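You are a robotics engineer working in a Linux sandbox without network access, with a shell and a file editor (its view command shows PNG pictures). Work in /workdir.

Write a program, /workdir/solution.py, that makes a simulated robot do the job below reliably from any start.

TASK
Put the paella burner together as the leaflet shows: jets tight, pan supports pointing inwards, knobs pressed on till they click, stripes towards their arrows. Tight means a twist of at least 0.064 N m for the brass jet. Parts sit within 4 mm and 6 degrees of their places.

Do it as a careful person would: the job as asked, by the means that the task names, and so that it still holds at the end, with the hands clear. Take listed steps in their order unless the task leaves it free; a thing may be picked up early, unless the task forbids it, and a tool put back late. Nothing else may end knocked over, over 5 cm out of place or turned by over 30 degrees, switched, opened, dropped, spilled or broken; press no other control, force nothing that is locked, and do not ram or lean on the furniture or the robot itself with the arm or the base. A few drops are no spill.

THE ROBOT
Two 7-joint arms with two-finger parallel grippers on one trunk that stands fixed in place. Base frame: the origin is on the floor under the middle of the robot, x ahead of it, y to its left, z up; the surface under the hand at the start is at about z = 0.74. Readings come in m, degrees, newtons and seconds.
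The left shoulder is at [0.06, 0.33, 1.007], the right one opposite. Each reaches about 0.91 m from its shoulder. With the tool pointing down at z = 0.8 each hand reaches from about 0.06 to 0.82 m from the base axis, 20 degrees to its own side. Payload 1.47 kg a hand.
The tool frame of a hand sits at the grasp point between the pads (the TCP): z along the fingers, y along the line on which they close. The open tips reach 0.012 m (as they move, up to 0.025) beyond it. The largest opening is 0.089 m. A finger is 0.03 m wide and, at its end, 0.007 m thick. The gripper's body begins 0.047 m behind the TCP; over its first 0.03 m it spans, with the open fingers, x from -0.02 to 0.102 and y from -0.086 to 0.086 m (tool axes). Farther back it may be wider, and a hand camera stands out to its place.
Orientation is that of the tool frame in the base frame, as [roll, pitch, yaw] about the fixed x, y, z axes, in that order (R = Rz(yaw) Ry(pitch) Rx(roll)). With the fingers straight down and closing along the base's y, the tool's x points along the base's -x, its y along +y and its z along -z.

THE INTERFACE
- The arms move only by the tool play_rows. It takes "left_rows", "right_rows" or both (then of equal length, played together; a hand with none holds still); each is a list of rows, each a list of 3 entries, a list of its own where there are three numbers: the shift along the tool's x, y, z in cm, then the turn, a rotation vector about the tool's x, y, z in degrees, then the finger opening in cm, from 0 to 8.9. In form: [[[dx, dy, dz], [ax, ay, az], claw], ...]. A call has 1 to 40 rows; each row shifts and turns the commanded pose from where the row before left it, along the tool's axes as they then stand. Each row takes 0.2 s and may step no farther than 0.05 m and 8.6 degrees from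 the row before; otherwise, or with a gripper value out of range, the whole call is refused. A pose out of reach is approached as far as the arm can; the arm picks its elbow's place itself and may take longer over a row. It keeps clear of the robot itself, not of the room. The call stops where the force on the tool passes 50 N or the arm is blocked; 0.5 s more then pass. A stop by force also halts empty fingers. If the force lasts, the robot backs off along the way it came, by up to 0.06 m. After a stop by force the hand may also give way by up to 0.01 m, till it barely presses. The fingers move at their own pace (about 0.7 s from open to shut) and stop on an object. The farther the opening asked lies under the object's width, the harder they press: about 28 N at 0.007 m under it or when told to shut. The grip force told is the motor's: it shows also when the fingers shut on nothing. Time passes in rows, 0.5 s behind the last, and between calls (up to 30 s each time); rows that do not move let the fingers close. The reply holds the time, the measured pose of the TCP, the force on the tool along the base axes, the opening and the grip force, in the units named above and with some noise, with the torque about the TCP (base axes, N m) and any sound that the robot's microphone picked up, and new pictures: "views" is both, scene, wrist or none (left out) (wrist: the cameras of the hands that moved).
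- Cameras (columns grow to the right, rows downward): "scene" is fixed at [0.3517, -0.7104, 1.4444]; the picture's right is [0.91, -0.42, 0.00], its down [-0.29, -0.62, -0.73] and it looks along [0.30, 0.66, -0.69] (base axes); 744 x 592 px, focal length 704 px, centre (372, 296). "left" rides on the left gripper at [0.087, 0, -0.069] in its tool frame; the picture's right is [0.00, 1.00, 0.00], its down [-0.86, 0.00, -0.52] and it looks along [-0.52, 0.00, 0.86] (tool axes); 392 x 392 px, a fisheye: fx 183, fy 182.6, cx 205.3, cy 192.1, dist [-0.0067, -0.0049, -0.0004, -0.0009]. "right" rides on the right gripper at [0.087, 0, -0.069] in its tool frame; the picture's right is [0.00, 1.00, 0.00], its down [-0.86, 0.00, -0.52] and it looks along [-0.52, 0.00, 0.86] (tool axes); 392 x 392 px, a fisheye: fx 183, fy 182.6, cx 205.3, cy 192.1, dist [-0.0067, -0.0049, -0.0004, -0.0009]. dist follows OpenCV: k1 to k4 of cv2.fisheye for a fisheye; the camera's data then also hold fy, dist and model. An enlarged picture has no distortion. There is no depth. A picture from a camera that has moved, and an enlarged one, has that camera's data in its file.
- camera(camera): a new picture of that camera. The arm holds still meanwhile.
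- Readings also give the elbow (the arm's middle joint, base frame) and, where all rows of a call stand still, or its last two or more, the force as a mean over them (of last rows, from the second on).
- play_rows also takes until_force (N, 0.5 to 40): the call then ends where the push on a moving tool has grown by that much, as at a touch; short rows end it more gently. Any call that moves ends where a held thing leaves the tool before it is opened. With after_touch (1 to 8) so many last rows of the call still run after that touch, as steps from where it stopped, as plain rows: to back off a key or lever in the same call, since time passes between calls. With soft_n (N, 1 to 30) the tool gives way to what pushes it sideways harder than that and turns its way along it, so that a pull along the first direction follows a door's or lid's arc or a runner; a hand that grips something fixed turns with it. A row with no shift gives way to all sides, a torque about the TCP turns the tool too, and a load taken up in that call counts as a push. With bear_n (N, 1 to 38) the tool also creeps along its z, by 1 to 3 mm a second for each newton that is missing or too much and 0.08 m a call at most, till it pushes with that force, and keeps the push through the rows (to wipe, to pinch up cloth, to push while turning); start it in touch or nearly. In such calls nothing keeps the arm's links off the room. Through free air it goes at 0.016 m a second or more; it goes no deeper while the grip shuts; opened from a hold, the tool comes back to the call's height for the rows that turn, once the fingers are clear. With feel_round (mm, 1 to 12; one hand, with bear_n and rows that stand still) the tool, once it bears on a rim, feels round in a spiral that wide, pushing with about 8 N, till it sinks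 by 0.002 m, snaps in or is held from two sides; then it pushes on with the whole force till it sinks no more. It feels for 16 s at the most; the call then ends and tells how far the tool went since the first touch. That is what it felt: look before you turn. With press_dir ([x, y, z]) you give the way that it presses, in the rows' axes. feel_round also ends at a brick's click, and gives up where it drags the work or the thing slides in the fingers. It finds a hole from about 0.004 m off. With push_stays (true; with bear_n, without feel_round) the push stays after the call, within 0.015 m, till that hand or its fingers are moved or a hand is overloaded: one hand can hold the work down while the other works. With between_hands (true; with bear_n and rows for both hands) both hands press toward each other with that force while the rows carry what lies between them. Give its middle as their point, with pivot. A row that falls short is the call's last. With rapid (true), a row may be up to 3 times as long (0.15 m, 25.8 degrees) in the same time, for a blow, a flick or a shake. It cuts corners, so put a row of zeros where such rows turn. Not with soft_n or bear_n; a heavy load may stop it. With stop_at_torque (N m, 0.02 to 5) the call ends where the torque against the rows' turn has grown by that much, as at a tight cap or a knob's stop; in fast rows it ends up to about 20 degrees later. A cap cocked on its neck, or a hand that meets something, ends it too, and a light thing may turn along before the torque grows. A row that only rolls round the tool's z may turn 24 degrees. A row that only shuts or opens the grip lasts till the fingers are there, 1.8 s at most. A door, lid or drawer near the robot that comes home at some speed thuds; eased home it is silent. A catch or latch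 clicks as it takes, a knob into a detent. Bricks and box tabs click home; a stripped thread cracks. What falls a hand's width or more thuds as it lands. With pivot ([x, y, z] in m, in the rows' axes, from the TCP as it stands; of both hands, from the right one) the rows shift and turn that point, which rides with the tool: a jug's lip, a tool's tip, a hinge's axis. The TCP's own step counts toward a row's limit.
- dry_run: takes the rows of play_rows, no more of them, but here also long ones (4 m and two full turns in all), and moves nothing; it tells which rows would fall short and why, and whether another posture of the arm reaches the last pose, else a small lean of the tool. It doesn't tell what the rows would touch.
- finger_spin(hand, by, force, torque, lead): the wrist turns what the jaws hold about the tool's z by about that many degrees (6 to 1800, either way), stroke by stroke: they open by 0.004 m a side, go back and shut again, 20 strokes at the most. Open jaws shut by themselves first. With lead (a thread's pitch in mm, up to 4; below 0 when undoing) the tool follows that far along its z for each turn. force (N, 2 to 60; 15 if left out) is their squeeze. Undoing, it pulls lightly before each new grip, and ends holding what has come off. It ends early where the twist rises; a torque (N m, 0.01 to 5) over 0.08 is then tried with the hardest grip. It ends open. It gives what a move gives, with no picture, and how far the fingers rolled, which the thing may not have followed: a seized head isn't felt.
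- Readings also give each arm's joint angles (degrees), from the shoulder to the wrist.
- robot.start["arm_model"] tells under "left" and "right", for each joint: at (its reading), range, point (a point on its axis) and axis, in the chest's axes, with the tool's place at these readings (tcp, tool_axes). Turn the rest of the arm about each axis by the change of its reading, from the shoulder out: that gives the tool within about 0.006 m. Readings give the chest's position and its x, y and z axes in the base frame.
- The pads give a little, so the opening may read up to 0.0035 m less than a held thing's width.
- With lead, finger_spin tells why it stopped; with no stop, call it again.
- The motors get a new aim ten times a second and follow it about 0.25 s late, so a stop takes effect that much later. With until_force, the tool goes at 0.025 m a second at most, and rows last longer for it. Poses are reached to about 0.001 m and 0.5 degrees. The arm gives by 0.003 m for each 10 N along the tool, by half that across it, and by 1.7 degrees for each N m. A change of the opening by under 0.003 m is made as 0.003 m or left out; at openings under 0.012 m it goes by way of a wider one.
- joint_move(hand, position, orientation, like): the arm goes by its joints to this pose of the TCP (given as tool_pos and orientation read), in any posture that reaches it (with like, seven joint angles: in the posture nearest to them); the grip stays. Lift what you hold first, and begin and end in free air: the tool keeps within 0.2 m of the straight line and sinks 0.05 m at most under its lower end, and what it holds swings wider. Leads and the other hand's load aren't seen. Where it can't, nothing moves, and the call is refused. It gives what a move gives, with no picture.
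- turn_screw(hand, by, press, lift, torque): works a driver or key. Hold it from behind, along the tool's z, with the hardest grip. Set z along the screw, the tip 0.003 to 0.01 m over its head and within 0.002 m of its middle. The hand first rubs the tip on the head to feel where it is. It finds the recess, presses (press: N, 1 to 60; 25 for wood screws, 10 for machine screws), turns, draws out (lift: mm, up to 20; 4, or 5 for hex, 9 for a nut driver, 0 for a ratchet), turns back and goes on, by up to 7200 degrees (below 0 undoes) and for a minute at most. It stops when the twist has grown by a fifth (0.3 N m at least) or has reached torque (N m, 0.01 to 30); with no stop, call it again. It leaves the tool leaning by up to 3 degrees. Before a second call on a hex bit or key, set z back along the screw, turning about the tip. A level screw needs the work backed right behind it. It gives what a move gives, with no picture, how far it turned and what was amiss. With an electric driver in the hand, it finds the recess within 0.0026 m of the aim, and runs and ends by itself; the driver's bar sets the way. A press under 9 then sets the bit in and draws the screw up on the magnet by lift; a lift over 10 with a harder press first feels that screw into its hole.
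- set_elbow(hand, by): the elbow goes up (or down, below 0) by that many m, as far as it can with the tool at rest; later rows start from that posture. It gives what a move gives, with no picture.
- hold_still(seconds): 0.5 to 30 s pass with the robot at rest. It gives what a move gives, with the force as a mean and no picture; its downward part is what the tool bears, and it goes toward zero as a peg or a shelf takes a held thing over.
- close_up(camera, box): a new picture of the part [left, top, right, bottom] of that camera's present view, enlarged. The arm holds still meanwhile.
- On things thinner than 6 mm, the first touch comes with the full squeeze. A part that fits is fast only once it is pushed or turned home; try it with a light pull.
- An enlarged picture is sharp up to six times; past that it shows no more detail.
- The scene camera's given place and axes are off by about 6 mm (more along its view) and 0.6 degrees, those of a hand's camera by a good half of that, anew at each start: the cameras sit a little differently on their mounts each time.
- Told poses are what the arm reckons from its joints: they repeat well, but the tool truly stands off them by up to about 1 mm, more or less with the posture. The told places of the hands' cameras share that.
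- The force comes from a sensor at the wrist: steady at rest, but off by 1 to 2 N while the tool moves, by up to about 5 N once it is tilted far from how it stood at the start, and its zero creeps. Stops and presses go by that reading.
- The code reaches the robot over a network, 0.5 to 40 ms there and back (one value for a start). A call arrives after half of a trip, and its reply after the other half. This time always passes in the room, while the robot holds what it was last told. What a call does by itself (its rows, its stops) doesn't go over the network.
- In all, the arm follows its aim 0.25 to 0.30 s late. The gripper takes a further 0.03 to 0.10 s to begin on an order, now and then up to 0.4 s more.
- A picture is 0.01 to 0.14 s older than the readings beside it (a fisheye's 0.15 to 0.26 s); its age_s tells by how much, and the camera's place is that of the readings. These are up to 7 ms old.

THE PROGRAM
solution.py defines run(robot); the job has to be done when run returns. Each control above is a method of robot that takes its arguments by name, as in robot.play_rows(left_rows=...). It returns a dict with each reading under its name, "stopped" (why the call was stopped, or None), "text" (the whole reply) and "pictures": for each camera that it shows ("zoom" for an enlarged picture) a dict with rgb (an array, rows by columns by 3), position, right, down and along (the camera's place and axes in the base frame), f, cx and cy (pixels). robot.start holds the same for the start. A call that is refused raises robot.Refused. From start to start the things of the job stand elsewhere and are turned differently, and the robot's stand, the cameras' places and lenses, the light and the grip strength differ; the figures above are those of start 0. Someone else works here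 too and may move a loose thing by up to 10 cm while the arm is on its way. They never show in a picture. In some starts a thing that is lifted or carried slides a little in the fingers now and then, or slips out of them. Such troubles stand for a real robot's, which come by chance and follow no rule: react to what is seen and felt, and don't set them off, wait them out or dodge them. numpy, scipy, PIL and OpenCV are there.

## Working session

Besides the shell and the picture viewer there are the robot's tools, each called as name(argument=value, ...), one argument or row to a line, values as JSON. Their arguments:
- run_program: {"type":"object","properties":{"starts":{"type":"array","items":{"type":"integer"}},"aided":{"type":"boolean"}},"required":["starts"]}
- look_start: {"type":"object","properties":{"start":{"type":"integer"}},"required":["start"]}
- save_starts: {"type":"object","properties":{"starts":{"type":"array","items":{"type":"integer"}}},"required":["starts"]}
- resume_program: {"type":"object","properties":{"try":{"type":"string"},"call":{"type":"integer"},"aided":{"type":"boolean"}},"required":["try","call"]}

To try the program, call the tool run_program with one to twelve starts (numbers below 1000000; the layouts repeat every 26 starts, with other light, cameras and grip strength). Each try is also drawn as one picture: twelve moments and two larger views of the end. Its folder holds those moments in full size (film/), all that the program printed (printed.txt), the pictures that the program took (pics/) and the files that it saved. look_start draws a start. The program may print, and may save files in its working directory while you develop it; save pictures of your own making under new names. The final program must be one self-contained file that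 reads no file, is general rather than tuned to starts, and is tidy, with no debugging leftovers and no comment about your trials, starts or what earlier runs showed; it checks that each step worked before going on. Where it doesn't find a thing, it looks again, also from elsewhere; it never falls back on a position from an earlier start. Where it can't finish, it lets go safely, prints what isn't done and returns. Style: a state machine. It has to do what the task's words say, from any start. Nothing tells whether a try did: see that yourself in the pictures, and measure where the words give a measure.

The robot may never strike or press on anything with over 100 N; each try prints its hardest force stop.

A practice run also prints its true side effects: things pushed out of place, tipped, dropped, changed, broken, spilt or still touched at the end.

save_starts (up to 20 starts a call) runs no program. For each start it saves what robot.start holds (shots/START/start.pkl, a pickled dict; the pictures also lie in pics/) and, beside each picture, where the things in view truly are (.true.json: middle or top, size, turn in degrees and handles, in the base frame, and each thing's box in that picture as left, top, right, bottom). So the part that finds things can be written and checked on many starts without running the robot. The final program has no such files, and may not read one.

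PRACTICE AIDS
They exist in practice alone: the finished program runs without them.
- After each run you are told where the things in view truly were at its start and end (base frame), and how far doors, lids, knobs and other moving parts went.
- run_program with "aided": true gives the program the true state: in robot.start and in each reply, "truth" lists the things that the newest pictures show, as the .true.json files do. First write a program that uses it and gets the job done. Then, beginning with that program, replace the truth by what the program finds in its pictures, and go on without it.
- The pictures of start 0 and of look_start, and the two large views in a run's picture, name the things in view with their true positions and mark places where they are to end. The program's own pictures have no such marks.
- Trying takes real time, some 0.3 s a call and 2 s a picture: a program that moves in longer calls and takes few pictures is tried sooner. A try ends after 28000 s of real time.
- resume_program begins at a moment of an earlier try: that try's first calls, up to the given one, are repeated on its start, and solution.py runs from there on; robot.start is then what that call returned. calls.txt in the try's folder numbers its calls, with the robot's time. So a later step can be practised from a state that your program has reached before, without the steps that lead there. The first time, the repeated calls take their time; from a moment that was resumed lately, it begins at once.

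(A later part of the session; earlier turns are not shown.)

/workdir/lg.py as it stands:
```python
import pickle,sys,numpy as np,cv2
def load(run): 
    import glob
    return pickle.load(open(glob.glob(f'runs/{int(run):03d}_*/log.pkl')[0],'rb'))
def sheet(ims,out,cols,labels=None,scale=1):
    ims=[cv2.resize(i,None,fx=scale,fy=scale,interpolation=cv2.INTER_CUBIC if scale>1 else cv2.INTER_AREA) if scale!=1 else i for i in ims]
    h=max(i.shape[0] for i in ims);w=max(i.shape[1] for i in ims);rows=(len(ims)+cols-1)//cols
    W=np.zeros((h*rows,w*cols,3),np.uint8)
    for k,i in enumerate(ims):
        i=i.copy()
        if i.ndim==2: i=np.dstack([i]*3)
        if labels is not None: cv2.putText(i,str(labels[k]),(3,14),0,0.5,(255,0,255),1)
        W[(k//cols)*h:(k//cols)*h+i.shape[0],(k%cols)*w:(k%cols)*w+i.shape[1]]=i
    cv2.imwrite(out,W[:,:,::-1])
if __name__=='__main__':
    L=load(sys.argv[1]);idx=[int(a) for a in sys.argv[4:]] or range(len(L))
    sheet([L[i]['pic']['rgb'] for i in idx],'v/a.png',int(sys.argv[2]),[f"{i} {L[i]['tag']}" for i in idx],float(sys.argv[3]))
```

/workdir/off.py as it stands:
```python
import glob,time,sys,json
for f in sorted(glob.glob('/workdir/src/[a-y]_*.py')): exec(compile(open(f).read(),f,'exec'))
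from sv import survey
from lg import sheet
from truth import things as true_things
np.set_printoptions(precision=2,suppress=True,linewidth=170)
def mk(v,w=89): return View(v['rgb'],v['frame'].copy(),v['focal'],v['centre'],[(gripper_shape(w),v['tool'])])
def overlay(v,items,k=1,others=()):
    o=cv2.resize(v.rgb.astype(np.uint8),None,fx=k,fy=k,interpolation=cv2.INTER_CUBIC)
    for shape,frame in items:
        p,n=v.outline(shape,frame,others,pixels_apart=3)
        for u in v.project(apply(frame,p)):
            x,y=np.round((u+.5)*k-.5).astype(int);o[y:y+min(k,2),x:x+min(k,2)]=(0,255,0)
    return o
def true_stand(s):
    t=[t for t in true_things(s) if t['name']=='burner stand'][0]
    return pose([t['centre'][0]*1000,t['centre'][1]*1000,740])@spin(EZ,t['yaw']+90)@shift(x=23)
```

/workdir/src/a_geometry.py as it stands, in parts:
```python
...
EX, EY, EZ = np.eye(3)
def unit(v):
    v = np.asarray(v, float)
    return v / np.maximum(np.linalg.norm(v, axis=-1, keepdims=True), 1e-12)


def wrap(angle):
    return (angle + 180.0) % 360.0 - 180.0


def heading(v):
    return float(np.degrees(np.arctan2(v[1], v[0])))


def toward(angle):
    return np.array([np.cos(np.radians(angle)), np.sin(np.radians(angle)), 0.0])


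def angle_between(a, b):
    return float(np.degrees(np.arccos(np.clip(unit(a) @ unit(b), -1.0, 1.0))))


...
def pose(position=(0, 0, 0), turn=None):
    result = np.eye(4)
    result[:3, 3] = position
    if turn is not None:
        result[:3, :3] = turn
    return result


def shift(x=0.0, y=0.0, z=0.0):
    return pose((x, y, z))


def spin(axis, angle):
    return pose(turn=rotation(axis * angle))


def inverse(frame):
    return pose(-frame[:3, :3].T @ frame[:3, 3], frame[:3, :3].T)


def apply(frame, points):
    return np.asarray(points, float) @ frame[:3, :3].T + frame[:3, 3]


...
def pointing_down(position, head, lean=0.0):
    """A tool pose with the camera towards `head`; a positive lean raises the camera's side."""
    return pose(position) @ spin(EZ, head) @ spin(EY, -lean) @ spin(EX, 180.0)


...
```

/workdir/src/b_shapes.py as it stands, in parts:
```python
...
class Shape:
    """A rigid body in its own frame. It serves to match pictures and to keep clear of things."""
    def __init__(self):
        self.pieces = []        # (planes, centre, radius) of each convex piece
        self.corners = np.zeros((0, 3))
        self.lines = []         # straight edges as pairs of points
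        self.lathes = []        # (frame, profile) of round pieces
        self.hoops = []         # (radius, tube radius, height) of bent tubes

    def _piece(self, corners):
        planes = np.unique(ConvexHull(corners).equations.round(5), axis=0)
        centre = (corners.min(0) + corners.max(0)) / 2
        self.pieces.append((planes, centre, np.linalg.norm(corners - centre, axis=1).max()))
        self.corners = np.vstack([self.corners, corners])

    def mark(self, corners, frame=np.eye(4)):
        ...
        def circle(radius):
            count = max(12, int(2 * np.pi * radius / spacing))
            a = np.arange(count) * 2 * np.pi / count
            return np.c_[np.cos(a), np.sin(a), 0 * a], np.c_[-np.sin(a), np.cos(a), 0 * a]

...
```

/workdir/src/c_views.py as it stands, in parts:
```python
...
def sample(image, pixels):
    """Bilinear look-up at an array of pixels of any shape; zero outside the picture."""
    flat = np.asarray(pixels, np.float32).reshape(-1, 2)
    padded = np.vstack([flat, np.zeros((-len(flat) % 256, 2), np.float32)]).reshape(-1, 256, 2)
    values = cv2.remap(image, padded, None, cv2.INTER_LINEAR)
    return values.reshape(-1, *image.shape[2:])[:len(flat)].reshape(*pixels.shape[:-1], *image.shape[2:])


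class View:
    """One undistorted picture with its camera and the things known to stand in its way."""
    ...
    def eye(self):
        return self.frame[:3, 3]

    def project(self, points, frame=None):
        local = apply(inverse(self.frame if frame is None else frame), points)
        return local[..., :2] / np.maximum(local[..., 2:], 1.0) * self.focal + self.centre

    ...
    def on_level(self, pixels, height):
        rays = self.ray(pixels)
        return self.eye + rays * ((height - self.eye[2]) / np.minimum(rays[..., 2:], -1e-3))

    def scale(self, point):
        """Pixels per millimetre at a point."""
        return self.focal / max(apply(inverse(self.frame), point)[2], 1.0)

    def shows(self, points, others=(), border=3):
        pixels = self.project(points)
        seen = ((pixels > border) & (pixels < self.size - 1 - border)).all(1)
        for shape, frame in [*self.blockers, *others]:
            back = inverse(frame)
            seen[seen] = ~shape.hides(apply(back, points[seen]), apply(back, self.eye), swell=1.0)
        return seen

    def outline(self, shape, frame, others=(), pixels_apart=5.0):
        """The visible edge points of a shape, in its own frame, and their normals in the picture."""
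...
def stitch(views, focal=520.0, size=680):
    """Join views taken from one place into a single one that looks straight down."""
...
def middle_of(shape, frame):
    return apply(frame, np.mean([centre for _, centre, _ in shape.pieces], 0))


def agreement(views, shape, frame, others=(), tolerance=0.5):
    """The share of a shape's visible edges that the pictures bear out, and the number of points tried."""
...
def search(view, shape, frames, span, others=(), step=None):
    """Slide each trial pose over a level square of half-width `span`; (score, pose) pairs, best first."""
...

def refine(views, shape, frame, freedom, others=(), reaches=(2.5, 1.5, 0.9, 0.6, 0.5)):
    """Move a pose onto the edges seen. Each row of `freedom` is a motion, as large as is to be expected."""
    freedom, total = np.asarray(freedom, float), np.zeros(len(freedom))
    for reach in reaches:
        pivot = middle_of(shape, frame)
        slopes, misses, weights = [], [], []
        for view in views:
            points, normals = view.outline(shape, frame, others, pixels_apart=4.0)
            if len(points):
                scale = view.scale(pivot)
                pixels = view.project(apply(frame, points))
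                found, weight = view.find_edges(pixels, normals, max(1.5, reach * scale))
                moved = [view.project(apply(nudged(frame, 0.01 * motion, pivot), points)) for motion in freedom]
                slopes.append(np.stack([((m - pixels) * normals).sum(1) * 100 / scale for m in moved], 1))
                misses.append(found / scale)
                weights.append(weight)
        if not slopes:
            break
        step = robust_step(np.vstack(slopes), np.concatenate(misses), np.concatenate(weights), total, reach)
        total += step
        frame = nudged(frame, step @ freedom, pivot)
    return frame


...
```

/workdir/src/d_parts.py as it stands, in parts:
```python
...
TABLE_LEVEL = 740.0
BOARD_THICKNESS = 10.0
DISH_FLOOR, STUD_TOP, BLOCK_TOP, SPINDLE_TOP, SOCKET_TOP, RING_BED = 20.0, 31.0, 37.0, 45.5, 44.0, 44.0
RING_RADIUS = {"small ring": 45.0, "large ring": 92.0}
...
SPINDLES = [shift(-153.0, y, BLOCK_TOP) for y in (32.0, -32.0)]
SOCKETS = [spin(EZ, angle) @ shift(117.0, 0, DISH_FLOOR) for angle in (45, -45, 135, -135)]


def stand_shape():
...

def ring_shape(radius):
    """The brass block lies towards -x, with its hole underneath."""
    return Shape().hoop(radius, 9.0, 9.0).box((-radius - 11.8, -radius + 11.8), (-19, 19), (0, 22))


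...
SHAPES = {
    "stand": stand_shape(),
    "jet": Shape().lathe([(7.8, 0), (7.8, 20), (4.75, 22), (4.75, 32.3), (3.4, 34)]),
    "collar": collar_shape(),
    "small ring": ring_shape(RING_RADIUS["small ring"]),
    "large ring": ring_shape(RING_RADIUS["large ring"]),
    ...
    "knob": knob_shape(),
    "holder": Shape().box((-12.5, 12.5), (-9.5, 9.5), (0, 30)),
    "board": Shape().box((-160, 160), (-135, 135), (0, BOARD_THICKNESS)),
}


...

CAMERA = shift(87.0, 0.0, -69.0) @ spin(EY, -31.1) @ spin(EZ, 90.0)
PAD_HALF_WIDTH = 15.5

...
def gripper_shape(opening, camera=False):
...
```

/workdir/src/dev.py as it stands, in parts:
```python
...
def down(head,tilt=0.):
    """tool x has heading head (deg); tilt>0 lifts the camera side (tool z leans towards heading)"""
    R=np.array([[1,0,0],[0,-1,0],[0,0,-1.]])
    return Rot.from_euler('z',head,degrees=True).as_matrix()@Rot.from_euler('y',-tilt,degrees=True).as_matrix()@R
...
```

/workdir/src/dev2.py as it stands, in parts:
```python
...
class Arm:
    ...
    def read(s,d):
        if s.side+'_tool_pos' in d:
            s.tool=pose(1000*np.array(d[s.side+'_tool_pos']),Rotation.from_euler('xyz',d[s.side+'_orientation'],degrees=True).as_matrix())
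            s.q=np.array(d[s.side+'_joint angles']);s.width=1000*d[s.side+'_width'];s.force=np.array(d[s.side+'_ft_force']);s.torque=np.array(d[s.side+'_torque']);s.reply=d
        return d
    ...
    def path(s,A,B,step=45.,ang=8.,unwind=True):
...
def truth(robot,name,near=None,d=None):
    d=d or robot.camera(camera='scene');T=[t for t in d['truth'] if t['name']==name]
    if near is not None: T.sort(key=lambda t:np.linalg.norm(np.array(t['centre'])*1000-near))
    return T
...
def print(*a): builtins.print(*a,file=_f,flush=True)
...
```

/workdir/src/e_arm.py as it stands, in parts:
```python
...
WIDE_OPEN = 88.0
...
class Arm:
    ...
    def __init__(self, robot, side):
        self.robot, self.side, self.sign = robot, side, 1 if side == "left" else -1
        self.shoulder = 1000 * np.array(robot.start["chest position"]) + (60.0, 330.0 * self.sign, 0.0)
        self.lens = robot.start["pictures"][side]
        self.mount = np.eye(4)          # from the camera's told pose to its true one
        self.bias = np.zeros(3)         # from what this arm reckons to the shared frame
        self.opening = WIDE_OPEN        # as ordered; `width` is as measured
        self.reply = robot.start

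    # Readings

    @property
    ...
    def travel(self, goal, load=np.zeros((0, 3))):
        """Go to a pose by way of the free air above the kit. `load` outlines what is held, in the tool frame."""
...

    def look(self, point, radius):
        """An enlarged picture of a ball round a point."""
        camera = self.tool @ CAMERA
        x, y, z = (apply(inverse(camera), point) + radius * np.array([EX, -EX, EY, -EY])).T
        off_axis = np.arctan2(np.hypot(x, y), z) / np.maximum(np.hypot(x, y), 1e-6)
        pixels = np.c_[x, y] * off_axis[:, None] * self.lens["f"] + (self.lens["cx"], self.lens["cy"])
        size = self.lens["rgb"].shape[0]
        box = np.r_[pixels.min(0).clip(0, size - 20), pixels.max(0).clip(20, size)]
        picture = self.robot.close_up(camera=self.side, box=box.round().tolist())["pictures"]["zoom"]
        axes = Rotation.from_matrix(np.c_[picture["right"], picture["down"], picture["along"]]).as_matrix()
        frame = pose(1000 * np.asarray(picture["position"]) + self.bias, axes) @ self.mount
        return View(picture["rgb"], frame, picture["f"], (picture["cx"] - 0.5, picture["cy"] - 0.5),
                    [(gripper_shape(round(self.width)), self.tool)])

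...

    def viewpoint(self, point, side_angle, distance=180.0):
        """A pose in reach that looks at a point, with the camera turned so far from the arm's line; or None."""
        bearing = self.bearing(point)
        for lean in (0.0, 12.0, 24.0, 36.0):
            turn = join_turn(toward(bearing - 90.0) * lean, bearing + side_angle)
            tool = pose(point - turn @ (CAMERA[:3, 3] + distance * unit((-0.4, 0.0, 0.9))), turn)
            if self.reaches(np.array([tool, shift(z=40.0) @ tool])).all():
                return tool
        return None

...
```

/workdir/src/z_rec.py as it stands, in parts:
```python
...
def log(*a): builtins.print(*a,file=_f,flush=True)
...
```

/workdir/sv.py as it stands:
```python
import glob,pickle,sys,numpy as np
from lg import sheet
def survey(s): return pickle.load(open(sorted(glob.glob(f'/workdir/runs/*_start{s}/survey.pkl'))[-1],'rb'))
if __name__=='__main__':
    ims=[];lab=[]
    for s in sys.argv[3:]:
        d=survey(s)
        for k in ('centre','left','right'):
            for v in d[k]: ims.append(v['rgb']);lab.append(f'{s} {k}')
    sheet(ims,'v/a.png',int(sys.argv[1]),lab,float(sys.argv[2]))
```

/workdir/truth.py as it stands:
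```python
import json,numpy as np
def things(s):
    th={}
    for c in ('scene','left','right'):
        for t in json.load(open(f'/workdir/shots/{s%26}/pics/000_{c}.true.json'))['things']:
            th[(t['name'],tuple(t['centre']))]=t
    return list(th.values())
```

```bash
cd /workdir
python - <<'E'
s=open('src/e_arm.py').read()
s=s.replace('''        self.mount = np.eye(4)          # from the camera's told pose to its true one
        self.bias = np.zeros(3)         # from what this arm reckons to the shared frame
        self.opening = WIDE_OPEN        # as ordered; `width` is as measured
        self.reply = robot.start
''','''        self.bias = np.zeros(3)         # from what this arm reckons to the shared frame
        self.opening = WIDE_OPEN        # as ordered; `width` is as measured
        self.reply = robot.start
        axes = Rotation.from_matrix(np.c_[self.lens["right"], self.lens["down"], self.lens["along"]]).as_matrix()
        self.mount = inverse(self.tool) @ pose(1000 * np.asarray(self.lens["position"]), axes)
''')
a=s.index('    def look(');b=s.index('    def viewpoint(')
s=s[:a]+'''    def settle(self):
        self.reply = self.robot.hold_still(seconds=0.5)

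    def look(self, point, radius):
        """An enlarged picture of a ball round a point."""
        camera = self.tool @ self.mount
        x, y, z = (apply(inverse(camera), point) + radius * np.array([EX, -EX, EY, -EY])).T
        off_axis = np.arctan2(np.hypot(x, y), z) / np.maximum(np.hypot(x, y), 1e-6)
        pixels = np.c_[x, y] * off_axis[:, None] * self.lens["f"] + (self.lens["cx"], self.lens["cy"])
        size = self.lens["rgb"].shape[0]
        box = np.r_[pixels.min(0).clip(0, size - 20), pixels.max(0).clip(20, size)]
        picture = self.robot.close_up(camera=self.side, box=box.round().tolist())["pictures"]["zoom"]
        return View(picture["rgb"], camera, picture["f"], (picture["cx"] - 0.5, picture["cy"] - 0.5),
                    [(gripper_shape(round(self.width)), self.tool)])

    def overview(self, x, y):
        """A picture from high above a place, looking straight down."""
        tool = pointing_down((0, 0, 0), 0.0, 12.0)
        self.travel(pose((x, y, TABLE_LEVEL + 350.0) - apply(tool, self.mount[:3, 3])) @ tool)
        self.settle()
        return stitch([self.look((x + dx, y + dy, TABLE_LEVEL), 125.0) for dx in (-105, 105) for dy in (-105, 105)])

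'''+s[b:]
s=s.replace("(CAMERA[:3, 3] + distance","(self.mount[:3, 3] + distance")
open('src/e_arm.py','w').write(s)
s=open('src/d_parts.py').read()
s=s.replace("CAMERA = shift(87.0, 0.0, -69.0) @ spin(EY, -31.1) @ spin(EZ, 90.0)\n","")
open('src/d_parts.py','w').write(s)
E
cat >> off.py <<'E'
import pickle
def overviews(s):
    """All five overviews, re-referenced to the true frame via the offline calibration."""
    d=survey(s);cal=pickle.load(open(f'/workdir/v/cal{s}.pkl','rb'));out=[];S=true_stand(s)
    for key,side in (('centre','left'),('left','left'),('right','right')):
        F,m=cal[side]
        for w in d[key]:
            v=mk(w);old=np.eye(4) if key=='centre' else d['mount'+side]
            cam=pose(v.frame[:3,3],w['tool'][:3,:3]@(spin(EY,-31.1)@spin(EZ,90))[:3,:3])
            v.frame=cam@inverse(old)@m@inverse(cam)@v.frame
            bias=d['Sleft'][:3,3]-d['Sright'][:3,3] if key=='right' else 0
            v.frame[:3,3]+=apply(S,[-23,0,0])-apply(F,[-23,0,0])-bias
            out.append(v)
    return out
KIND={'brass jet':'jet','air collar':'collar','gas knob':'knob','pan support':'support','small burner ring':'small ring','large burner ring':'large ring','ring board':'board','support board':'rack','burner stand':'stand'}
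E
python - <<'E'
import sys; sys.path.insert(0,'/workdir')
from off import *
R=[]
for s in range(26):
    T=true_things(s);b=[t for t in T if t['name']=='support board'][0]
    B=pose(np.array(b['centre'])*1000)@spin(EZ,b['yaw']+90)
    P=[apply(inverse(B),np.array(t['centre'])*1000+24*toward(t['yaw']))[:2].tolist()+[wrap(t['yaw']-b['yaw'])] for t in T if t['name']=='pan support']
    P=sorted(P,key=lambda p:(p[0]>80,p[1]))
    if len(P)==4:R.append(P)
    else: print(s,len(P))
R=np.array(R);print(R.mean(0),R.std(0).max(0),abs(R-R.mean(0)).max())
print({t['name'] for s in range(26) for t in true_things(s)})
for s in range(26):
    for t in true_things(s):
        if t['tilt'] not in (0,1,90) or (t['name']=='brass jet' and t['centre'][2]!=.758): print(s,t['name'],t['centre'],t['yaw'],t['tilt'],t['foot_top_z'])
E
```

```text
Traceback (most recent call last):
  File "<stdin>", line 5, in <module>
IndexError: list index out of range
```

```bash
cd /workdir; python - <<'E'
import json,pickle,glob,numpy as np
from truth import things
from sv import survey
out={}
for s in range(26):
    d=survey(s);T=[]
    src=d['truthleft']+d['truthright']
    f=open(sorted(glob.glob(f'/workdir/runs/*_start{s}/calls.pkl'))[-1],'rb')
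    while 1:
        try: c=pickle.load(f)
        except EOFError: break
        if isinstance(c[2],dict): src=src+c[2].get('truth',[])
    for t in src+things(s):
        if not any(u['name']==t['name'] and np.linalg.norm(np.subtract(u['centre'],t['centre']))<.012 for u in T): T.append({k:v for k,v in t.items() if k!='box'})
    out[s]=T
    if len(T)!=15: print(s,len(T),[t['name'] for t in T])
json.dump(out,open('v/truth.json','w'))
E
cat > truth.py <<'E'
import json
_T=json.load(open('/workdir/v/truth.json'))
def things(s): return _T[str(s%26)]
E
python - <<'E'
import sys; sys.path.insert(0,'/workdir')
from off import *
R=[]
for s in range(26):
    T=true_things(s);b=[t for t in T if t['name']=='support board'][0]
    B=pose(np.array(b['centre'])*1000)@spin(EZ,b['yaw']+90)
    P=[apply(inverse(B),np.array(t['centre'])*1000+24*toward(t['yaw']))[:2].tolist()+[wrap(t['yaw']-b['yaw'])] for t in T if t['name']=='pan support']
    P=sorted(P,key=lambda p:(p[0]>80,p[1]))
    if len(P)==4:R.append(P)
    else: print(s,len(P))
R=np.array(R);print(R.mean(0),R.std(0).max(0),abs(R-R.mean(0)).max())
print({t['name'] for s in range(26) for t in true_things(s)})
for s in range(26):
    for t in true_things(s):
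        if t['tilt'] not in (0,1,90) or (t['name']=='brass jet' and t['centre'][2]!=.758): print(s,t['name'],t['centre'],t['yaw'],t['tilt'],t['foot_top_z'])
E
```

```text
0 16 ['burner stand', 'air collar', 'large burner ring', 'air collar', 'small burner ring', 'pan support', 'pan support', 'pan support', 'pan support', 'brass jet', 'gas knob', 'brass jet', 'gas knob', 'ring board', 'support board', 'burner leaflet']
1 16 ['burner stand', 'air collar', 'large burner ring', 'air collar', 'small burner ring', 'pan support', 'pan support', 'pan support', 'pan support', 'brass jet', 'gas knob', 'brass jet', 'gas knob', 'ring board', 'support board', 'burner leaflet']
2 16 ['burner stand', 'air collar', 'large burner ring', 'air collar', 'small burner ring', 'pan support', 'pan support', 'pan support', 'pan support', 'brass jet', 'gas knob', 'brass jet', 'gas knob', 'ring board', 'support board', 'burner leaflet']
3 16 ['burner stand', 'air collar', 'large burner ring', 'air collar', 'small burner ring', 'pan support', 'pan support', 'pan support', 'pan support', 'brass jet', 'gas knob', 'brass jet', 'gas knob', 'ring board', 'support board', 'burner leaflet']
4 16 ['burner stand', 'air collar', 'large burner ring', 'air collar', 'small burner ring', 'pan support', 'pan support', 'pan support', 'pan support', 'brass jet', 'gas knob', 'brass jet', 'gas knob', 'ring board', 'support board', 'burner leaflet']
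5 16 ['burner stand', 'air collar', 'large burner ring', 'air collar', 'small burner ring', 'pan support', 'pan support', 'pan support', 'pan support', 'brass jet', 'gas knob', 'brass jet', 'gas knob', 'ring board', 'support board', 'burner leaflet']
6 16 ['burner stand', 'air collar', 'large burner ring', 'air collar', 'small burner ring', 'pan support', 'pan support', 'pan support', 'pan support', 'brass jet', 'gas knob', 'brass jet', 'gas knob', 'ring board', 'support board', 'burner leaflet']
7 16 ['burner stand', 'air collar', 'large burner ring', 'air collar', 'small burner ring', 'pan support', 'pan support', 'pan support', 'pan support', 'brass jet', 'gas knob', 'brass jet', 'gas knob', 'ring board', 'support board', 'burner leaflet']
8 16 ['burner stand', 'air collar', 'large burner ring', 'air collar', 'small burner ring', 'pan support', 'pan support', 'pan support', 'pan support', 'brass jet', 'gas knob', 'brass jet', 'gas knob', 'ring board', 'support board', 'burner leaflet']
9 16 ['burner stand', 'air collar', 'large burner ring', 'air collar', 'small burner ring', 'pan support', 'pan support', 'pan support', 'pan support', 'brass jet', 'gas knob', 'brass jet', 'gas knob', 'ring board', 'support board', 'burner leaflet']
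10 16 ['burner stand', 'air collar', 'large burner ring', 'air collar', 'small burner ring', 'pan support', 'pan support', 'pan support', 'pan support', 'brass jet', 'gas knob', 'brass jet', 'gas knob', 'ring board', 'support board', 'burner leaflet']
11 16 ['burner stand', 'air collar', 'large burner ring', 'air collar', 'small burner ring', 'pan support', 'pan support', 'pan support', 'pan support', 'brass jet', 'gas knob', 'brass jet', 'gas knob', 'ring board', 'support board', 'burner leaflet']
12 16 ['burner stand', 'air collar', 'large burner ring', 'air collar', 'small burner ring', 'pan support', 'pan support', 'pan support', 'pan support', 'brass jet', 'gas knob', 'brass jet', 'gas knob', 'ring board', 'support board', 'burner leaflet']
13 16 ['burner stand', 'air collar', 'large burner ring', 'air collar', 'small burner ring', 'pan support', 'pan support', 'pan support', 'pan support', 'brass jet', 'gas knob', 'brass jet', 'gas knob', 'ring board', 'support board', 'burner leaflet']
14 16 ['burner stand', 'air collar', 'large burner ring', 'air collar', 'small burner ring', 'pan support', 'pan support', 'pan support', 'pan support', 'brass jet', 'gas knob', 'brass jet', 'gas knob', 'ring board', 'support board', 'burner leaflet']
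15 16 ['burner stand', 'air collar', 'large burner ring', 'air collar', 'small burner ring', 'pan support', 'pan support', 'pan support', 'pan support', 'brass jet', 'gas knob', 'brass jet', 'gas knob', 'ring board', 'support board', 'burner leaflet']
16 16 ['burner stand', 'air collar', 'large burner ring', 'air collar', 'small burner ring', 'pan support', 'pan support', 'pan support', 'pan support', 'brass jet', 'gas knob', 'brass jet', 'gas knob', 'ring board', 'support board', 'burner leaflet']
17 16 ['burner stand', 'air collar', 'large burner ring', 'air collar', 'small burner ring', 'pan support', 'pan support', 'pan support', 'pan support', 'brass jet', 'gas knob', 'brass jet', 'gas knob', 'ring board', 'support board', 'burner leaflet']
18 16 ['burner stand', 'air collar', 'large burner ring', 'air collar', 'small burner ring', 'pan support', 'pan support', 'pan support', 'pan support', 'brass jet', 'gas knob', 'brass jet', 'gas knob', 'ring board', 'support board', 'burner leaflet']
19 16 ['burner stand', 'air collar', 'large burner ring', 'air collar', 'small burner ring', 'pan support', 'pan support', 'pan support', 'pan support', 'brass jet', 'gas knob', 'brass jet', 'gas knob', 'ring board', 'support board', 'burner leaflet']
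20 16 ['burner stand', 'air collar', 'large burner ring', 'air collar', 'small burner ring', 'pan support', 'pan support', 'pan support', 'pan support', 'brass jet', 'gas knob', 'brass jet', 'gas knob', 'ring board', 'support board', 'burner leaflet']
21 16 ['burner stand', 'air collar', 'large burner ring', 'air collar', 'small burner ring', 'pan support', 'pan support', 'pan support', 'pan support', 'brass jet', 'gas knob', 'brass jet', 'gas knob', 'ring board', 'support board', 'burner leaflet']
22 16 ['burner stand', 'air collar', 'large burner ring', 'air collar', 'small burner ring', 'pan support', 'pan support', 'pan support', 'pan support', 'brass jet', 'gas knob', 'brass jet', 'gas knob', 'ring board', 'support board', 'burner leaflet']
23 16 ['burner stand', 'air collar', 'large burner ring', 'air collar', 'small burner ring', 'pan support', 'pan support', 'pan support', 'pan support', 'brass jet', 'gas knob', 'brass jet', 'gas knob', 'ring board', 'support board', 'burner leaflet']
24 16 ['burner stand', 'air collar', 'large burner ring', 'air collar', 'small burner ring', 'pan support', 'pan support', 'pan support', 'pan support', 'brass jet', 'gas knob', 'brass jet', 'gas knob', 'ring board', 'support board', 'burner leaflet']
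25 16 ['burner stand', 'air collar', 'large burner ring', 'air collar', 'small burner ring', 'pan support', 'pan support', 'pan support', 'pan support', 'brass jet', 'gas knob', 'brass jet', 'gas knob', 'ring board', 'support board', 'burner leaflet']
[[ 45.   -89.29   0.  ]
 [ 45.11  30.7    0.  ]
 [115.03 -89.25   0.  ]
 [115.11  30.76   0.  ]] [0.51 0.71 0.  ] 1.5571352059981507
{'brass jet', 'pan support', 'small burner ring', 'air collar', 'burner leaflet', 'ring board', 'burner stand', 'gas knob', 'large burner ring', 'support board'}
1 brass jet [0.848, -0.34, 0.752] 132.0 75 [0.737, 0.767]
3 small burner ring [0.658, 0.487, 0.777] -61.0 17 [0.742, 0.811]
4 brass jet [0.588, -0.255, 0.767] -97.0 0 [0.75, 0.784]
9 large burner ring [0.697, 0.571, 0.765] 63.0 10 [0.727, 0.802]
14 large burner ring [0.785, 0.577, 0.756] 152.0 4 [0.736, 0.776]
18 large burner ring [0.647, 0.579, 0.756] -54.0 177 [0.735, 0.776]
```

```bash
cd /workdir; cat > /tmp/t3.py <<'E'
import sys; sys.path.insert(0,'/workdir')
from off import *
import matplotlib
E
python -c "import matplotlib" 2>&1 | tail -1; cat > /tmp/t3.py <<'E'
import sys; sys.path.insert(0,'/workdir')
from off import *
D={}
for s in range(26):
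    V=overviews(s)
    for t in true_things(s):
        k=KIND.get(t['name'])
        if k not in('jet','collar','knob','support','board','stand'): continue
        c=np.array(t['centre'])*1000
        if k=='support': c=c+[0,0,33]
        if k=='stand': c=c+[0,0,-8]
        if k=='board': c=c+[-120,-100,5]
        r={'jet':6,'collar':11,'knob':13,'support':3,'board':5,'stand':10}[k]
        for v in V:
            u=v.project(c)
            if (u>30).all() and (u<650).all():
                a=np.random.randn(300,2);a=unit(a)*np.sqrt(np.random.rand(300,1))*r*v.scale(c)
                px=sample(v.rgb,u+a);m=px.mean(0)
                D.setdefault(k+(str(t['tilt']) if k=='collar' else ''),[]).append([np.log(m[0]/m[1]),np.log(m[1]/m[2]),m.mean()])
for k,a in D.items():
    a=np.array(a);print(k,len(a),'lnR/G',np.percentile(a[:,0],[0,3,50,97,100]),'lnG/B',np.percentile(a[:,1],[0,3,50,97,100]),'V',np.percentile(a[:,2],[0,50,100]))
E
python /tmp/t3.py
```

```text
ModuleNotFoundError: No module named 'matplotlib'
stand 26 lnR/G [-0.47 -0.39 -0.15 -0.05 -0.04] lnG/B [-0.49 -0.48 -0.24 -0.04 -0.03] V [ 81.   147.42 242.51]
collar90 15 lnR/G [-0.08 -0.05  0.02  0.05  0.05] lnG/B [0.01 0.02 0.06 0.1  0.11] V [103.45 149.05 211.43]
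collar0 53 lnR/G [0.   0.02 0.09 0.16 0.23] lnG/B [0.07 0.08 0.16 0.28 0.37] V [ 55.81 125.   183.53]
support 192 lnR/G [-0.06 -0.03  0.04  0.12  0.13] lnG/B [-0.04 -0.02  0.09  0.19  0.26] V [ 59.65  86.4  150.09]
jet 96 lnR/G [0.1  0.13 0.22 0.38 0.41] lnG/B [0.13 0.47 0.7  1.18 1.27] V [ 63.69 119.91 163.  ]
knob 97 lnR/G [0.28 0.35 0.82 1.17 1.24] lnG/B [-0.02 -0.02  0.1   0.21  0.22] V [ 72.9  112.49 189.97]
board 46 lnR/G [0.   0.02 0.11 0.16 0.17] lnG/B [0.05 0.2  0.3  0.4  0.44] V [140.   180.57 250.82]
```

```bash
cd /workdir; python - <<'E'
s=open('src/d_parts.py').read()
s=s.replace('''SOCKETS = [spin(EZ, angle) @ shift(117.0, 0, DISH_FLOOR) for angle in (45, -45, 135, -135)]
''','''SOCKETS = [spin(EZ, angle) @ shift(117.0, 0, DISH_FLOOR) for angle in (45, -45, 135, -135)]
HOLDERS = [shift(x, y, BOARD_THICKNESS) @ spin(EZ, -90) for x in (45.0, 115.0) for y in (30.0, -90.0)]
''')
s=s.replace('''def ring_shape(radius):''','''def board_shape(holders=()):
    shape = Shape().box((-160, 160), (-135, 135), (0, BOARD_THICKNESS))
    for holder in holders:
        shape.box((-12.5, 12.5), (-9.5, 9.5), (0, 30), holder)
    return shape


def ring_shape(radius):''')
s=s.replace('''    "holder": Shape().box((-12.5, 12.5), (-9.5, 9.5), (0, 30)),
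    "board": Shape().box((-160, 160), (-135, 135), (0, BOARD_THICKNESS)),
}
''','''    "board": board_shape(),
    "rack": board_shape(HOLDERS),
}

# How the small parts can rest on a level floor, with their middle over the origin.
# A round part that lies on its side is taken to have its x axis up.
RESTS = {
    "jet": [shift(), shift(z=7.8) @ spin(EY, -90) @ shift(z=-15)],
    "collar": [shift(), shift(z=12) @ spin(EY, -90) @ shift(z=-12)],
    "knob": [shift(), shift(z=24) @ spin(EX, 180)],
    "support": [shift(z=4.7) @ spin(EX, side) @ shift(x=12, z=-50) for side in (90, -90)],
}
ROUND = ("jet", "collar")
''')
open('src/d_parts.py','w').write(s)
s=open('src/c_views.py').read()
s=s.replace('''def refine(''','''def sweep(view, shape, frames):
    """Like `search`, over the whole of a view that looks straight down. The poses stand over the origin."""
    grain = cv2.GaussianBlur(cv2.resize(view.grain, None, fx=1 / 3, fy=1 / 3, interpolation=cv2.INTER_AREA), (0, 0), 0.9)
    size, results = 2 * cv2.getOptimalDFTSize(len(grain)), []
    spectrum = np.fft.fft2(grain[..., 0] + 1j * grain[..., 1], (size, size))
    for frame in frames:
        frame = shift(*view.eye[:2]) @ frame
        points, normals = view.outline(shape, frame)
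        cells = np.round((view.project(apply(frame, points)) - view.centre) / 3).astype(int)
        stencil = np.zeros((size, size), complex)
        np.add.at(stencil, (cells[:, 1], cells[:, 0]), (normals[:, 0] + 1j * normals[:, 1]) ** 2)
        scores = np.fft.ifft2(spectrum * np.fft.fft2(stencil).conj()).real[:len(grain), :len(grain)]
        row, column = np.unravel_index(scores.argmax(), scores.shape)
        place = view.on_level((3 * column + 1, 3 * row + 1), apply(frame, points)[:, 2].mean())
        results.append((scores.max() / len(points), shift(*(place - view.eye)[:2]) @ frame))
    return sorted(results, key=lambda result: -result[0])


def refine(''')
open('src/c_views.py','w').write(s)
E
cat > src/f_finding.py <<'E'


# ----------------------------------------------------------------------------------------------
# Finding the things of the kit in pictures.
# ----------------------------------------------------------------------------------------------

LEVEL_FREEDOM = np.diag([4.0, 4.0, 0.1, 0.05, 0.05, 8.0])
FULL_FREEDOM = np.diag([4.0, 4.0, 5.0, 10.0, 10.0, 8.0])
WIDE_REACHES = (6.0, 4.0, 2.5, 1.5, 1.0, 0.7)


def coloured(kind, rgb):
    """Which pixels have the colour of a kind of part."""
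    tone = np.log(rgb + 5.0)
    red, yellow = tone[..., 0] - tone[..., 1], tone[..., 1] - tone[..., 2]
    if kind == "stand":
        return (red < -0.1) & (yellow < -0.12)
    if kind == "knob":
        return red > 0.2 + 1.3 * np.abs(yellow)
    if kind == "jet":
        return (yellow > 0.45) & (yellow > 1.4 * red)
    grey = (np.abs(red - 0.03) < 0.13) & (np.abs(yellow - 0.05) < 0.17)
    return grey if kind == "collar" else grey & (rgb.mean(-1) < 150)


def silhouette(view, shape, frame):
    """The pixels that a shape covers."""
    mask = np.zeros(view.rgb.shape[:2], np.uint8)
    for corners in shape.hulls:
        cv2.fillConvexPoly(mask, cv2.convexHull(view.project(apply(frame, corners)).clip(-9999, 9999).round().astype(np.int32)), 1)
    return mask > 0


def colour_share(views, kind, frame, others):
    """How much of a part, as far as it is in sight, has the colour of its kind."""
    shape, hits = SHAPES[kind], []
    for view in views:
        points = shape.inside[view.shows(apply(frame, shape.inside), others)]
        if len(points):
            hits += list(coloured(kind, sample(view.rgb, view.project(apply(frame, points)))))
    return float(np.mean(hits)) if hits else 0.0


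def likeness(views, kind, frame, others=()):
    """From 0 to 1: how well edges and colour bear out that a part is there. None where it is out of sight."""
    share, count = agreement(views, SHAPES[kind], frame, others)
    if count < 25:
        return None
    return share * min(1.0, colour_share(views, kind, frame, others) / 0.3)


def settle_on(views, kind, frame, others=(), reaches=WIDE_REACHES[1:]):
    """Refine the pose of a part that rests somewhere: level, unless the pictures show that it leans."""
    shape = SHAPES[kind]
    level = refine(views, shape, frame, LEVEL_FREEDOM, others, reaches)
    free = refine(views, shape, level, FULL_FREEDOM, others, reaches)
    better = agreement(views, shape, free, others)[0] > agreement(views, shape, level, others)[0] + 0.08
    return free if better else level


def find_stand(view):
    blue = coloured("stand", cv2.GaussianBlur(view.rgb, (0, 0), 2)).astype(np.float32)
    radius = round(133 * view.focal / (view.eye[2] - TABLE_LEVEL - DISH_FLOOR))
    disc = cv2.circle(np.zeros((2 * radius + 1,) * 2, np.float32), (radius, radius), radius, 1, -1)
    _, share, _, pixel = cv2.minMaxLoc(cv2.filter2D(blue, -1, disc / disc.sum(), borderType=cv2.BORDER_CONSTANT))
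    if share < 0.35:
        return None
    frame, shape = shift(*view.on_level(pixel, TABLE_LEVEL + DISH_FLOOR)[:2], TABLE_LEVEL), SHAPES["stand"]
    frame = search(view, shape, [frame @ spin(EZ, angle) for angle in range(0, 360, 5)], 36.0)[0][1]
    frame = search(view, shape, [frame @ spin(EZ, angle) for angle in range(-4, 5)], 6.0)[0][1]
    frame = refine([view], shape, frame, LEVEL_FREEDOM, reaches=WIDE_REACHES[1:])
    return frame if agreement([view], shape, frame, tolerance=1.5)[0] > 0.45 else None


def find_board(views):
    """The board that these views show, as (kind, pose), or None. A rack is the board with holders."""
    turns = [shift(z=TABLE_LEVEL) @ spin(EZ, angle) for angle in np.arange(-90, 90, 2.5)]
    frame = max((sweep(view, SHAPES["board"], turns)[0] for view in views), key=lambda result: result[0])[1]
    frame = refine(views, SHAPES["board"], frame, LEVEL_FREEDOM, reaches=WIDE_REACHES)
    if agreement(views, SHAPES["board"], frame, tolerance=1.0)[0] < 0.45:
        return None
    holders = Shape()
    for holder in HOLDERS:
        holders.box((-12.5, 12.5), (-9.5, 9.5), (0, 30), holder)
    share, rack = max(((agreement(views, holders, f, tolerance=1.0)[0], f) for f in (frame, frame @ spin(EZ, 180))),
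                      key=lambda result: result[0])
    return ("rack", rack) if share > 0.3 else ("board", frame)


def find_hoop(views, kind, others):
    """Where a ring's tube lies, whichever way it is turned; or None."""
    hoop = Shape().hoop(RING_RADIUS[kind], 9.0, 9.0)
    levels = [shift(z=TABLE_LEVEL + height) for height in (5.0, 20.0, RING_BED)]
    found = []
    for _, frame in sorted((r for view in views for r in sweep(view, hoop, levels)), key=lambda r: -r[0])[:4]:
        frame = refine(views, hoop, frame, FULL_FREEDOM, others, (8.0, *WIDE_REACHES))
        found.append((agreement(views, hoop, frame, others, 1.0)[0] * colour_share(views, kind, frame, others), frame))
    score, frame = max(found, key=lambda result: result[0])
    return frame if score > 0.3 else None


def turn_ring(views, kind, frame, others):
    """Turn a ring about its axis to where its block is, and over if its flame holes do not show."""
    radius, angles = RING_RADIUS[kind], np.arange(0.0, 360.0, 0.5)
    crest = apply(frame, [toward(angle) * radius + 17.5 * EZ for angle in angles])
    tones = np.full((len(views), len(angles)), np.nan)
    for tone, view in zip(tones, views):
        seen = view.shows(crest, others)
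        tone[seen] = np.log(sample(view.rgb, view.project(crest))[seen, 0] + 10.0)
    tone = np.nan_to_num(np.fmax.reduce(tones), nan=np.nanmedian(tones))
    pitch = round(720 * 10 / (2 * np.pi * radius))
    dots = ndimage.maximum_filter1d(tone, pitch, mode="wrap") - ndimage.median_filter(tone, pitch, mode="wrap")
    block = ndimage.uniform_filter1d(ndimage.minimum_filter1d(tone, pitch // 2, mode="wrap"), 3 * pitch, mode="wrap")
    frame = frame @ spin(EZ, angles[block.argmax()] + 180.0)
    return frame if np.median(dots) > 0.12 else frame @ shift(z=18.0) @ spin(EX, 180.0)


def blobs(view, known):
    """Places in a view that stand out from what is round them and that no known thing accounts for."""
    scale = view.focal / (view.eye[2] - TABLE_LEVEL)
    ground = cv2.medianBlur(view.rgb.astype(np.uint8), 2 * round(25 * scale) + 1)
    contrast = np.linalg.norm(np.log(view.rgb + 20.0) - np.log(ground + 20.0), axis=2)
    for shape, frame in [*view.blockers, *known]:
        contrast[ndimage.binary_dilation(silhouette(view, shape, frame), iterations=2)] = 0
    contrast = cv2.GaussianBlur(contrast.clip(0, 0.7), (0, 0), 6 * scale)
    peaks = (contrast == ndimage.maximum_filter(contrast, round(20 * scale))) & (contrast > 0.16)
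    return np.argwhere(peaks)[:, ::-1]


def find_small(views, kind, spots, others, floors):
    """Loose parts of one kind at the spots (view, pixel) that stand out: (likeness, pose) pairs, best first."""
    shape, found = SHAPES[kind], []
    span = 40.0 if kind == "support" else 12.0
    for view, pixel in spots:
        place = view.on_level(pixel, TABLE_LEVEL + 20.0)
        patch = pixel + np.mgrid[-10:11, -10:11].reshape(2, -1).T * view.scale(place)
        if (coloured(kind, sample(view.rgb, patch)).mean() < 0.15
                or any(np.linalg.norm(middle_of(shape, frame) - place) < 14 for score, frame in found if score > 0.6)):
            continue
        trials = []
        for floor in floors(place):
            under = view.on_level(pixel, floor + 10.0) - 10.0 * EZ
            for rest in RESTS[kind]:
                turns = [0] if kind in ROUND and rest[2, 2] > 0.5 else range(0, 360, 15)
                trials.append(search(view, shape, [pose(under) @ spin(EZ, a) @ rest for a in turns], span, others)[:2])
        for _, frame in sorted((t for best in trials for t in best), key=lambda t: -t[0])[:3]:
            frame = settle_on(views, kind, frame, others)
            found.append((likeness(views, kind, frame, others) or 0.0, frame))
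    distinct = []
    for score, frame in sorted(found, key=lambda result: -result[0]):
        if all(np.linalg.norm(middle_of(shape, frame) - middle_of(shape, other)) > 14 for _, other in distinct):
            distinct.append((score, frame))
    return distinct
E
python - <<'E'
s=open('/workdir/src/b_shapes.py').read()
s=s.replace('''        self.corners = np.zeros((0, 3))
''','''        self.hulls = []         # the corners of each convex piece
''')
s=s.replace('''        self.corners = np.vstack([self.corners, corners])
''','''        self.hulls.append(corners)

    @functools.cached_property
    def corners(self):
        return np.vstack(self.hulls)

    @functools.cached_property
    def inside(self):
        """Points spread through the body."""
        return np.vstack([hull.mean(0) + k * (hull - hull.mean(0)) for hull in self.hulls for k in (0.35, 0.7)])
''')
open('/workdir/src/b_shapes.py','w').write(s)
E
cat > /tmp/t4.py <<'E'
import sys; sys.path.insert(0,'/workdir')
from off import *
for s in map(int,sys.argv[1:]):
    V=overviews(s);T=true_things(s);t0=time.time();S=find_stand(V[0]);t1=time.time();S0=true_stand(s)
    o=f'{s} stand '+('NONE' if S is None else f'{np.linalg.norm(S[:3,3]-S0[:3,3]):.1f}')+f' {t1-t0:.1f}s'
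    for VV,name in ((V[1:3],'ring board'),(V[3:],'support board')):
        b=find_board(VV);t=[t for t in T if t['name']==name][0]
        if b is None: o+=' NOBOARD';continue
        o+=f" {b[0]} {np.linalg.norm(b[1][:2,3]-np.array(t['centre'][:2])*1000):.1f} {wrap(heading(b[1][:3,0])-t['yaw']-90):.1f} a{agreement(VV,SHAPES['board'],b[1],tolerance=1)[0]:.2f}"
    t2=time.time();o+=f' {t2-t1:.1f}s'
    H={k:find_hoop(V[1:3],k,[]) for k in RING_RADIUS}
    for k in RING_RADIUS:
        if H[k] is None: o+=' NORING';continue
        oth=[(Shape().hoop(RING_RADIUS[j],9,9),H[j]) for j in H if j!=k and H[j] is not None]
        F=turn_ring(V[1:3],k,H[k],oth);F=refine(V[1:3],SHAPES[k],F,FULL_FREEDOM,oth,WIDE_REACHES[1:])
        t=[t for t in T if KIND.get(t['name'])==k][0]
        o+=f" | {apply(F,[-1.4,0,9])-np.array(t['centre'])*1000} y{wrap(heading(F[:3,0])-t['yaw']-90):.0f} t{angle_between(F[:3,2],EZ)-t['tilt']:.0f} l{likeness(V[1:3],k,F,oth):.2f}"
    print(o,f'{time.time()-t2:.1f}s',flush=True)
E
cat > par.sh <<'E'
#!/bin/bash
export OMP_NUM_THREADS=1 OPENBLAS_NUM_THREADS=1
python $1 $(seq 0 2 25) > /tmp/o1 2>&1 & python $1 $(seq 1 2 25) > /tmp/o2 2>&1; wait; cat /tmp/o1 /tmp/o2 | sort -s -n -k1,1 | sed 's/  */ /g; s/\[ /[/g; s/ \]/]/g'
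E
chmod +x par.sh; sed -i 's/precision=2/precision=1/' off.py; ./par.sh /tmp/t4.py
```

```text
0 stand 0.6 2.2s board 0.8 0.4 a0.95 rack 1.6 0.5 a0.72 2.0s | [-0.8 1.4 -0.5] y1 t1 l0.83 | [0.1 1.8 -0.6] y-0 t1 l0.83 0.7s
1 stand 0.6 2.1s board 0.2 0.1 a0.96 rack 1.4 -0.7 a0.73 2.0s | [-2. 0.3 -1.3] y1 t2 l0.90 | [0.7 -1.7 -0.4] y0 t0 l0.80 0.7s
2 stand 0.6 2.2s board 0.8 -0.1 a0.77 rack 0.7 0.1 a0.69 2.0s | [-2.6 0.2 -1.4] y1 t1 l0.88 | [-2. -0.9 -1.] y-0 t1 l0.74 0.7s
3 stand 0.1 2.3s board 0.5 0.4 a0.70 rack 0.9 0.0 a0.53 2.0s | [-1.5 -0.6 -1.6] y-2 t0 l0.80 | [0.2 -0.9 -0.6] y-1 t1 l0.77 0.7s
4 stand 0.3 2.2s board 0.3 0.1 a0.95 rack 1.2 0.4 a0.84 2.0s | [-2.4 -0.1 -1.3] y1 t2 l0.83 | [-1.7 0.5 -0.5] y1 t1 l0.76 0.7s
5 stand 0.3 2.2s board 0.9 0.4 a0.88 rack 0.1 0.1 a0.68 2.1s | [-1.1 0.3 -0.1] y1 t1 l0.91 | [-1.3 0.5 0.1] y1 t1 l0.81 0.7s
6 stand 0.7 2.2s board 1.6 0.6 a0.65 rack 0.6 0.1 a0.71 2.0s | [-2.1 0.8 -0.5] y0 t0 l0.85 | [-1.2 0.9 -0.6] y1 t0 l0.91 0.7s
7 stand 0.6 2.1s board 1.1 -0.5 a0.76 rack 1.8 0.2 a0.65 2.3s | [-2. -0.9 -0.3] y0 t1 l0.86 | [-1.6 -0.5 -0.2] y0 t1 l0.78 0.7s
8 stand 0.4 2.1s board 0.8 -0.0 a0.57 rack 1.8 0.2 a0.77 1.8s | [-2.3 -0.1 -1.1] y0 t1 l0.84 | [0.5 1.9 -0.6] y-0 t1 l0.80 0.6s
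9 stand 0.6 2.0s board 2.4 -0.0 a0.58 rack 0.7 0.0 a0.78 1.9s | [-2.7 0.9 -2.4] y9 t2 l0.78 | [0.7 0. -1.2] y0 t-0 l0.82 0.6s
10 stand 0.3 2.0s board 1.5 -0.2 a0.78 rack 1.4 -0.5 a0.87 2.0s | [-2.9 0.4 -1.3] y1 t2 l0.84 | [-1.1 1.3 -0.6] y-0 t1 l0.80 0.6s
11 stand 0.4 1.9s board 0.8 0.4 a0.92 rack 1.2 0.5 a0.66 1.8s | [-2.8 0.5 -1.] y1 t1 l0.88 | [-1.9 -0.2 -0.1] y0 t1 l0.73 0.6s
12 stand 0.5 2.2s board 1.1 -0.1 a0.76 rack 0.9 -0.3 a0.64 2.3s | [-2.1 -0.9 -1.1] y0 t0 l0.86 | [-0.4 -1.9 -1.4] y1 t1 l0.81 0.7s
13 stand 0.3 2.1s board 0.2 0.2 a0.96 rack 0.0 -0.4 a0.49 2.0s | [-2.3 -0.4 -0.2] y0 t0 l0.83 | [-1.5 -0. -0.3] y1 t1 l0.75 0.7s
14 stand 0.4 2.2s board 0.0 -0.2 a0.96 rack 1.1 -0.2 a0.67 1.9s | [1.7 2.1 0.5] y-0 t1 l0.85 | [0.5 1.4 2.2] y0 t-0 l0.75 0.6s
15 stand 0.3 2.1s board 1.7 0.5 a0.88 rack 1.2 -0.5 a0.72 2.1s | [-2.9 -0. -1.1] y1 t2 l0.88 | [-2.4 0.5 -0.8] y-0 t1 l0.79 0.7s
16 stand 1.0 2.1s board 0.4 -0.3 a0.79 rack 0.7 0.3 a0.84 2.0s | [-1.3 -0.2 -1.1] y-1 t1 l0.80 | [-1. -0. -1.7] y0 t2 l0.67 0.7s
17 stand 0.2 2.1s board 1.0 -0.1 a0.80 rack 0.3 -0.3 a0.69 2.1s | [-1.6 -0.6 -0.9] y0 t1 l0.90 | [-1.8 -0.5 -0.5] y0 t1 l0.77 0.7s
18 stand 0.4 2.1s board 0.6 0.1 a0.65 rack 1.7 -0.0 a0.70 2.3s | [-0.7 1. -0.6] y0 t1 l0.82 | [0.8 -1.3 -0.4] y90 t0 l0.69 0.7s
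19 stand 0.2 2.4s board 0.6 -0.1 a0.61 rack 0.2 0.5 a0.58 2.6s | [-1.2 0.3 0.3] y-0 t0 l0.69 | [0. 2.1 -1.] y-1 t1 l0.64 0.8s
20 stand 0.6 2.1s board 0.5 -0.4 a0.88 rack 0.9 0.3 a1.00 2.2s | [-2.3 -0.3 -0.5] y0 t1 l0.88 | [0.1 -1.9 -0.3] y-0 t0 l0.87 0.7s
21 stand 0.5 2.3s board 1.7 0.3 a0.56 rack 3.4 -0.3 a0.93 2.3s | [-2.2 -0.2 -1.4] y1 t1 l0.85 | [0.1 1.6 -1.2] y0 t1 l0.85 0.7s
22 stand 0.2 2.4s board 1.3 -0.5 a0.89 rack 1.2 0.2 a0.51 2.2s | [-2.1 0. 0.1] y0 t1 l0.76 | [0.8 -1. 0.2] y-1 t2 l0.67 0.7s
23 stand 0.7 2.3s board 0.7 0.5 a0.73 rack 0.7 0.6 a0.68 2.2s | [-2. 0.4 -1.] y1 t2 l0.88 | [-1.3 0.6 -0.2] y1 t1 l0.79 0.7s
24 stand 0.4 2.3s board 1.8 0.0 a0.72 rack 2.3 0.5 a0.50 2.1s | [-2.5 -1.4 -0.9] y0 t1 l0.91 | [-2.7 -1.3 -0.8] y0 t1 l0.81 0.7s
25 stand 0.2 2.4s board 0.7 0.6 a0.87 rack 1.7 0.1 a0.56 2.1s | [-2.7 0.4 -0.6] y2 t2 l0.79 | [-0.3 -0.9 -2.] y-1 t2 l0.81 0.7s
```

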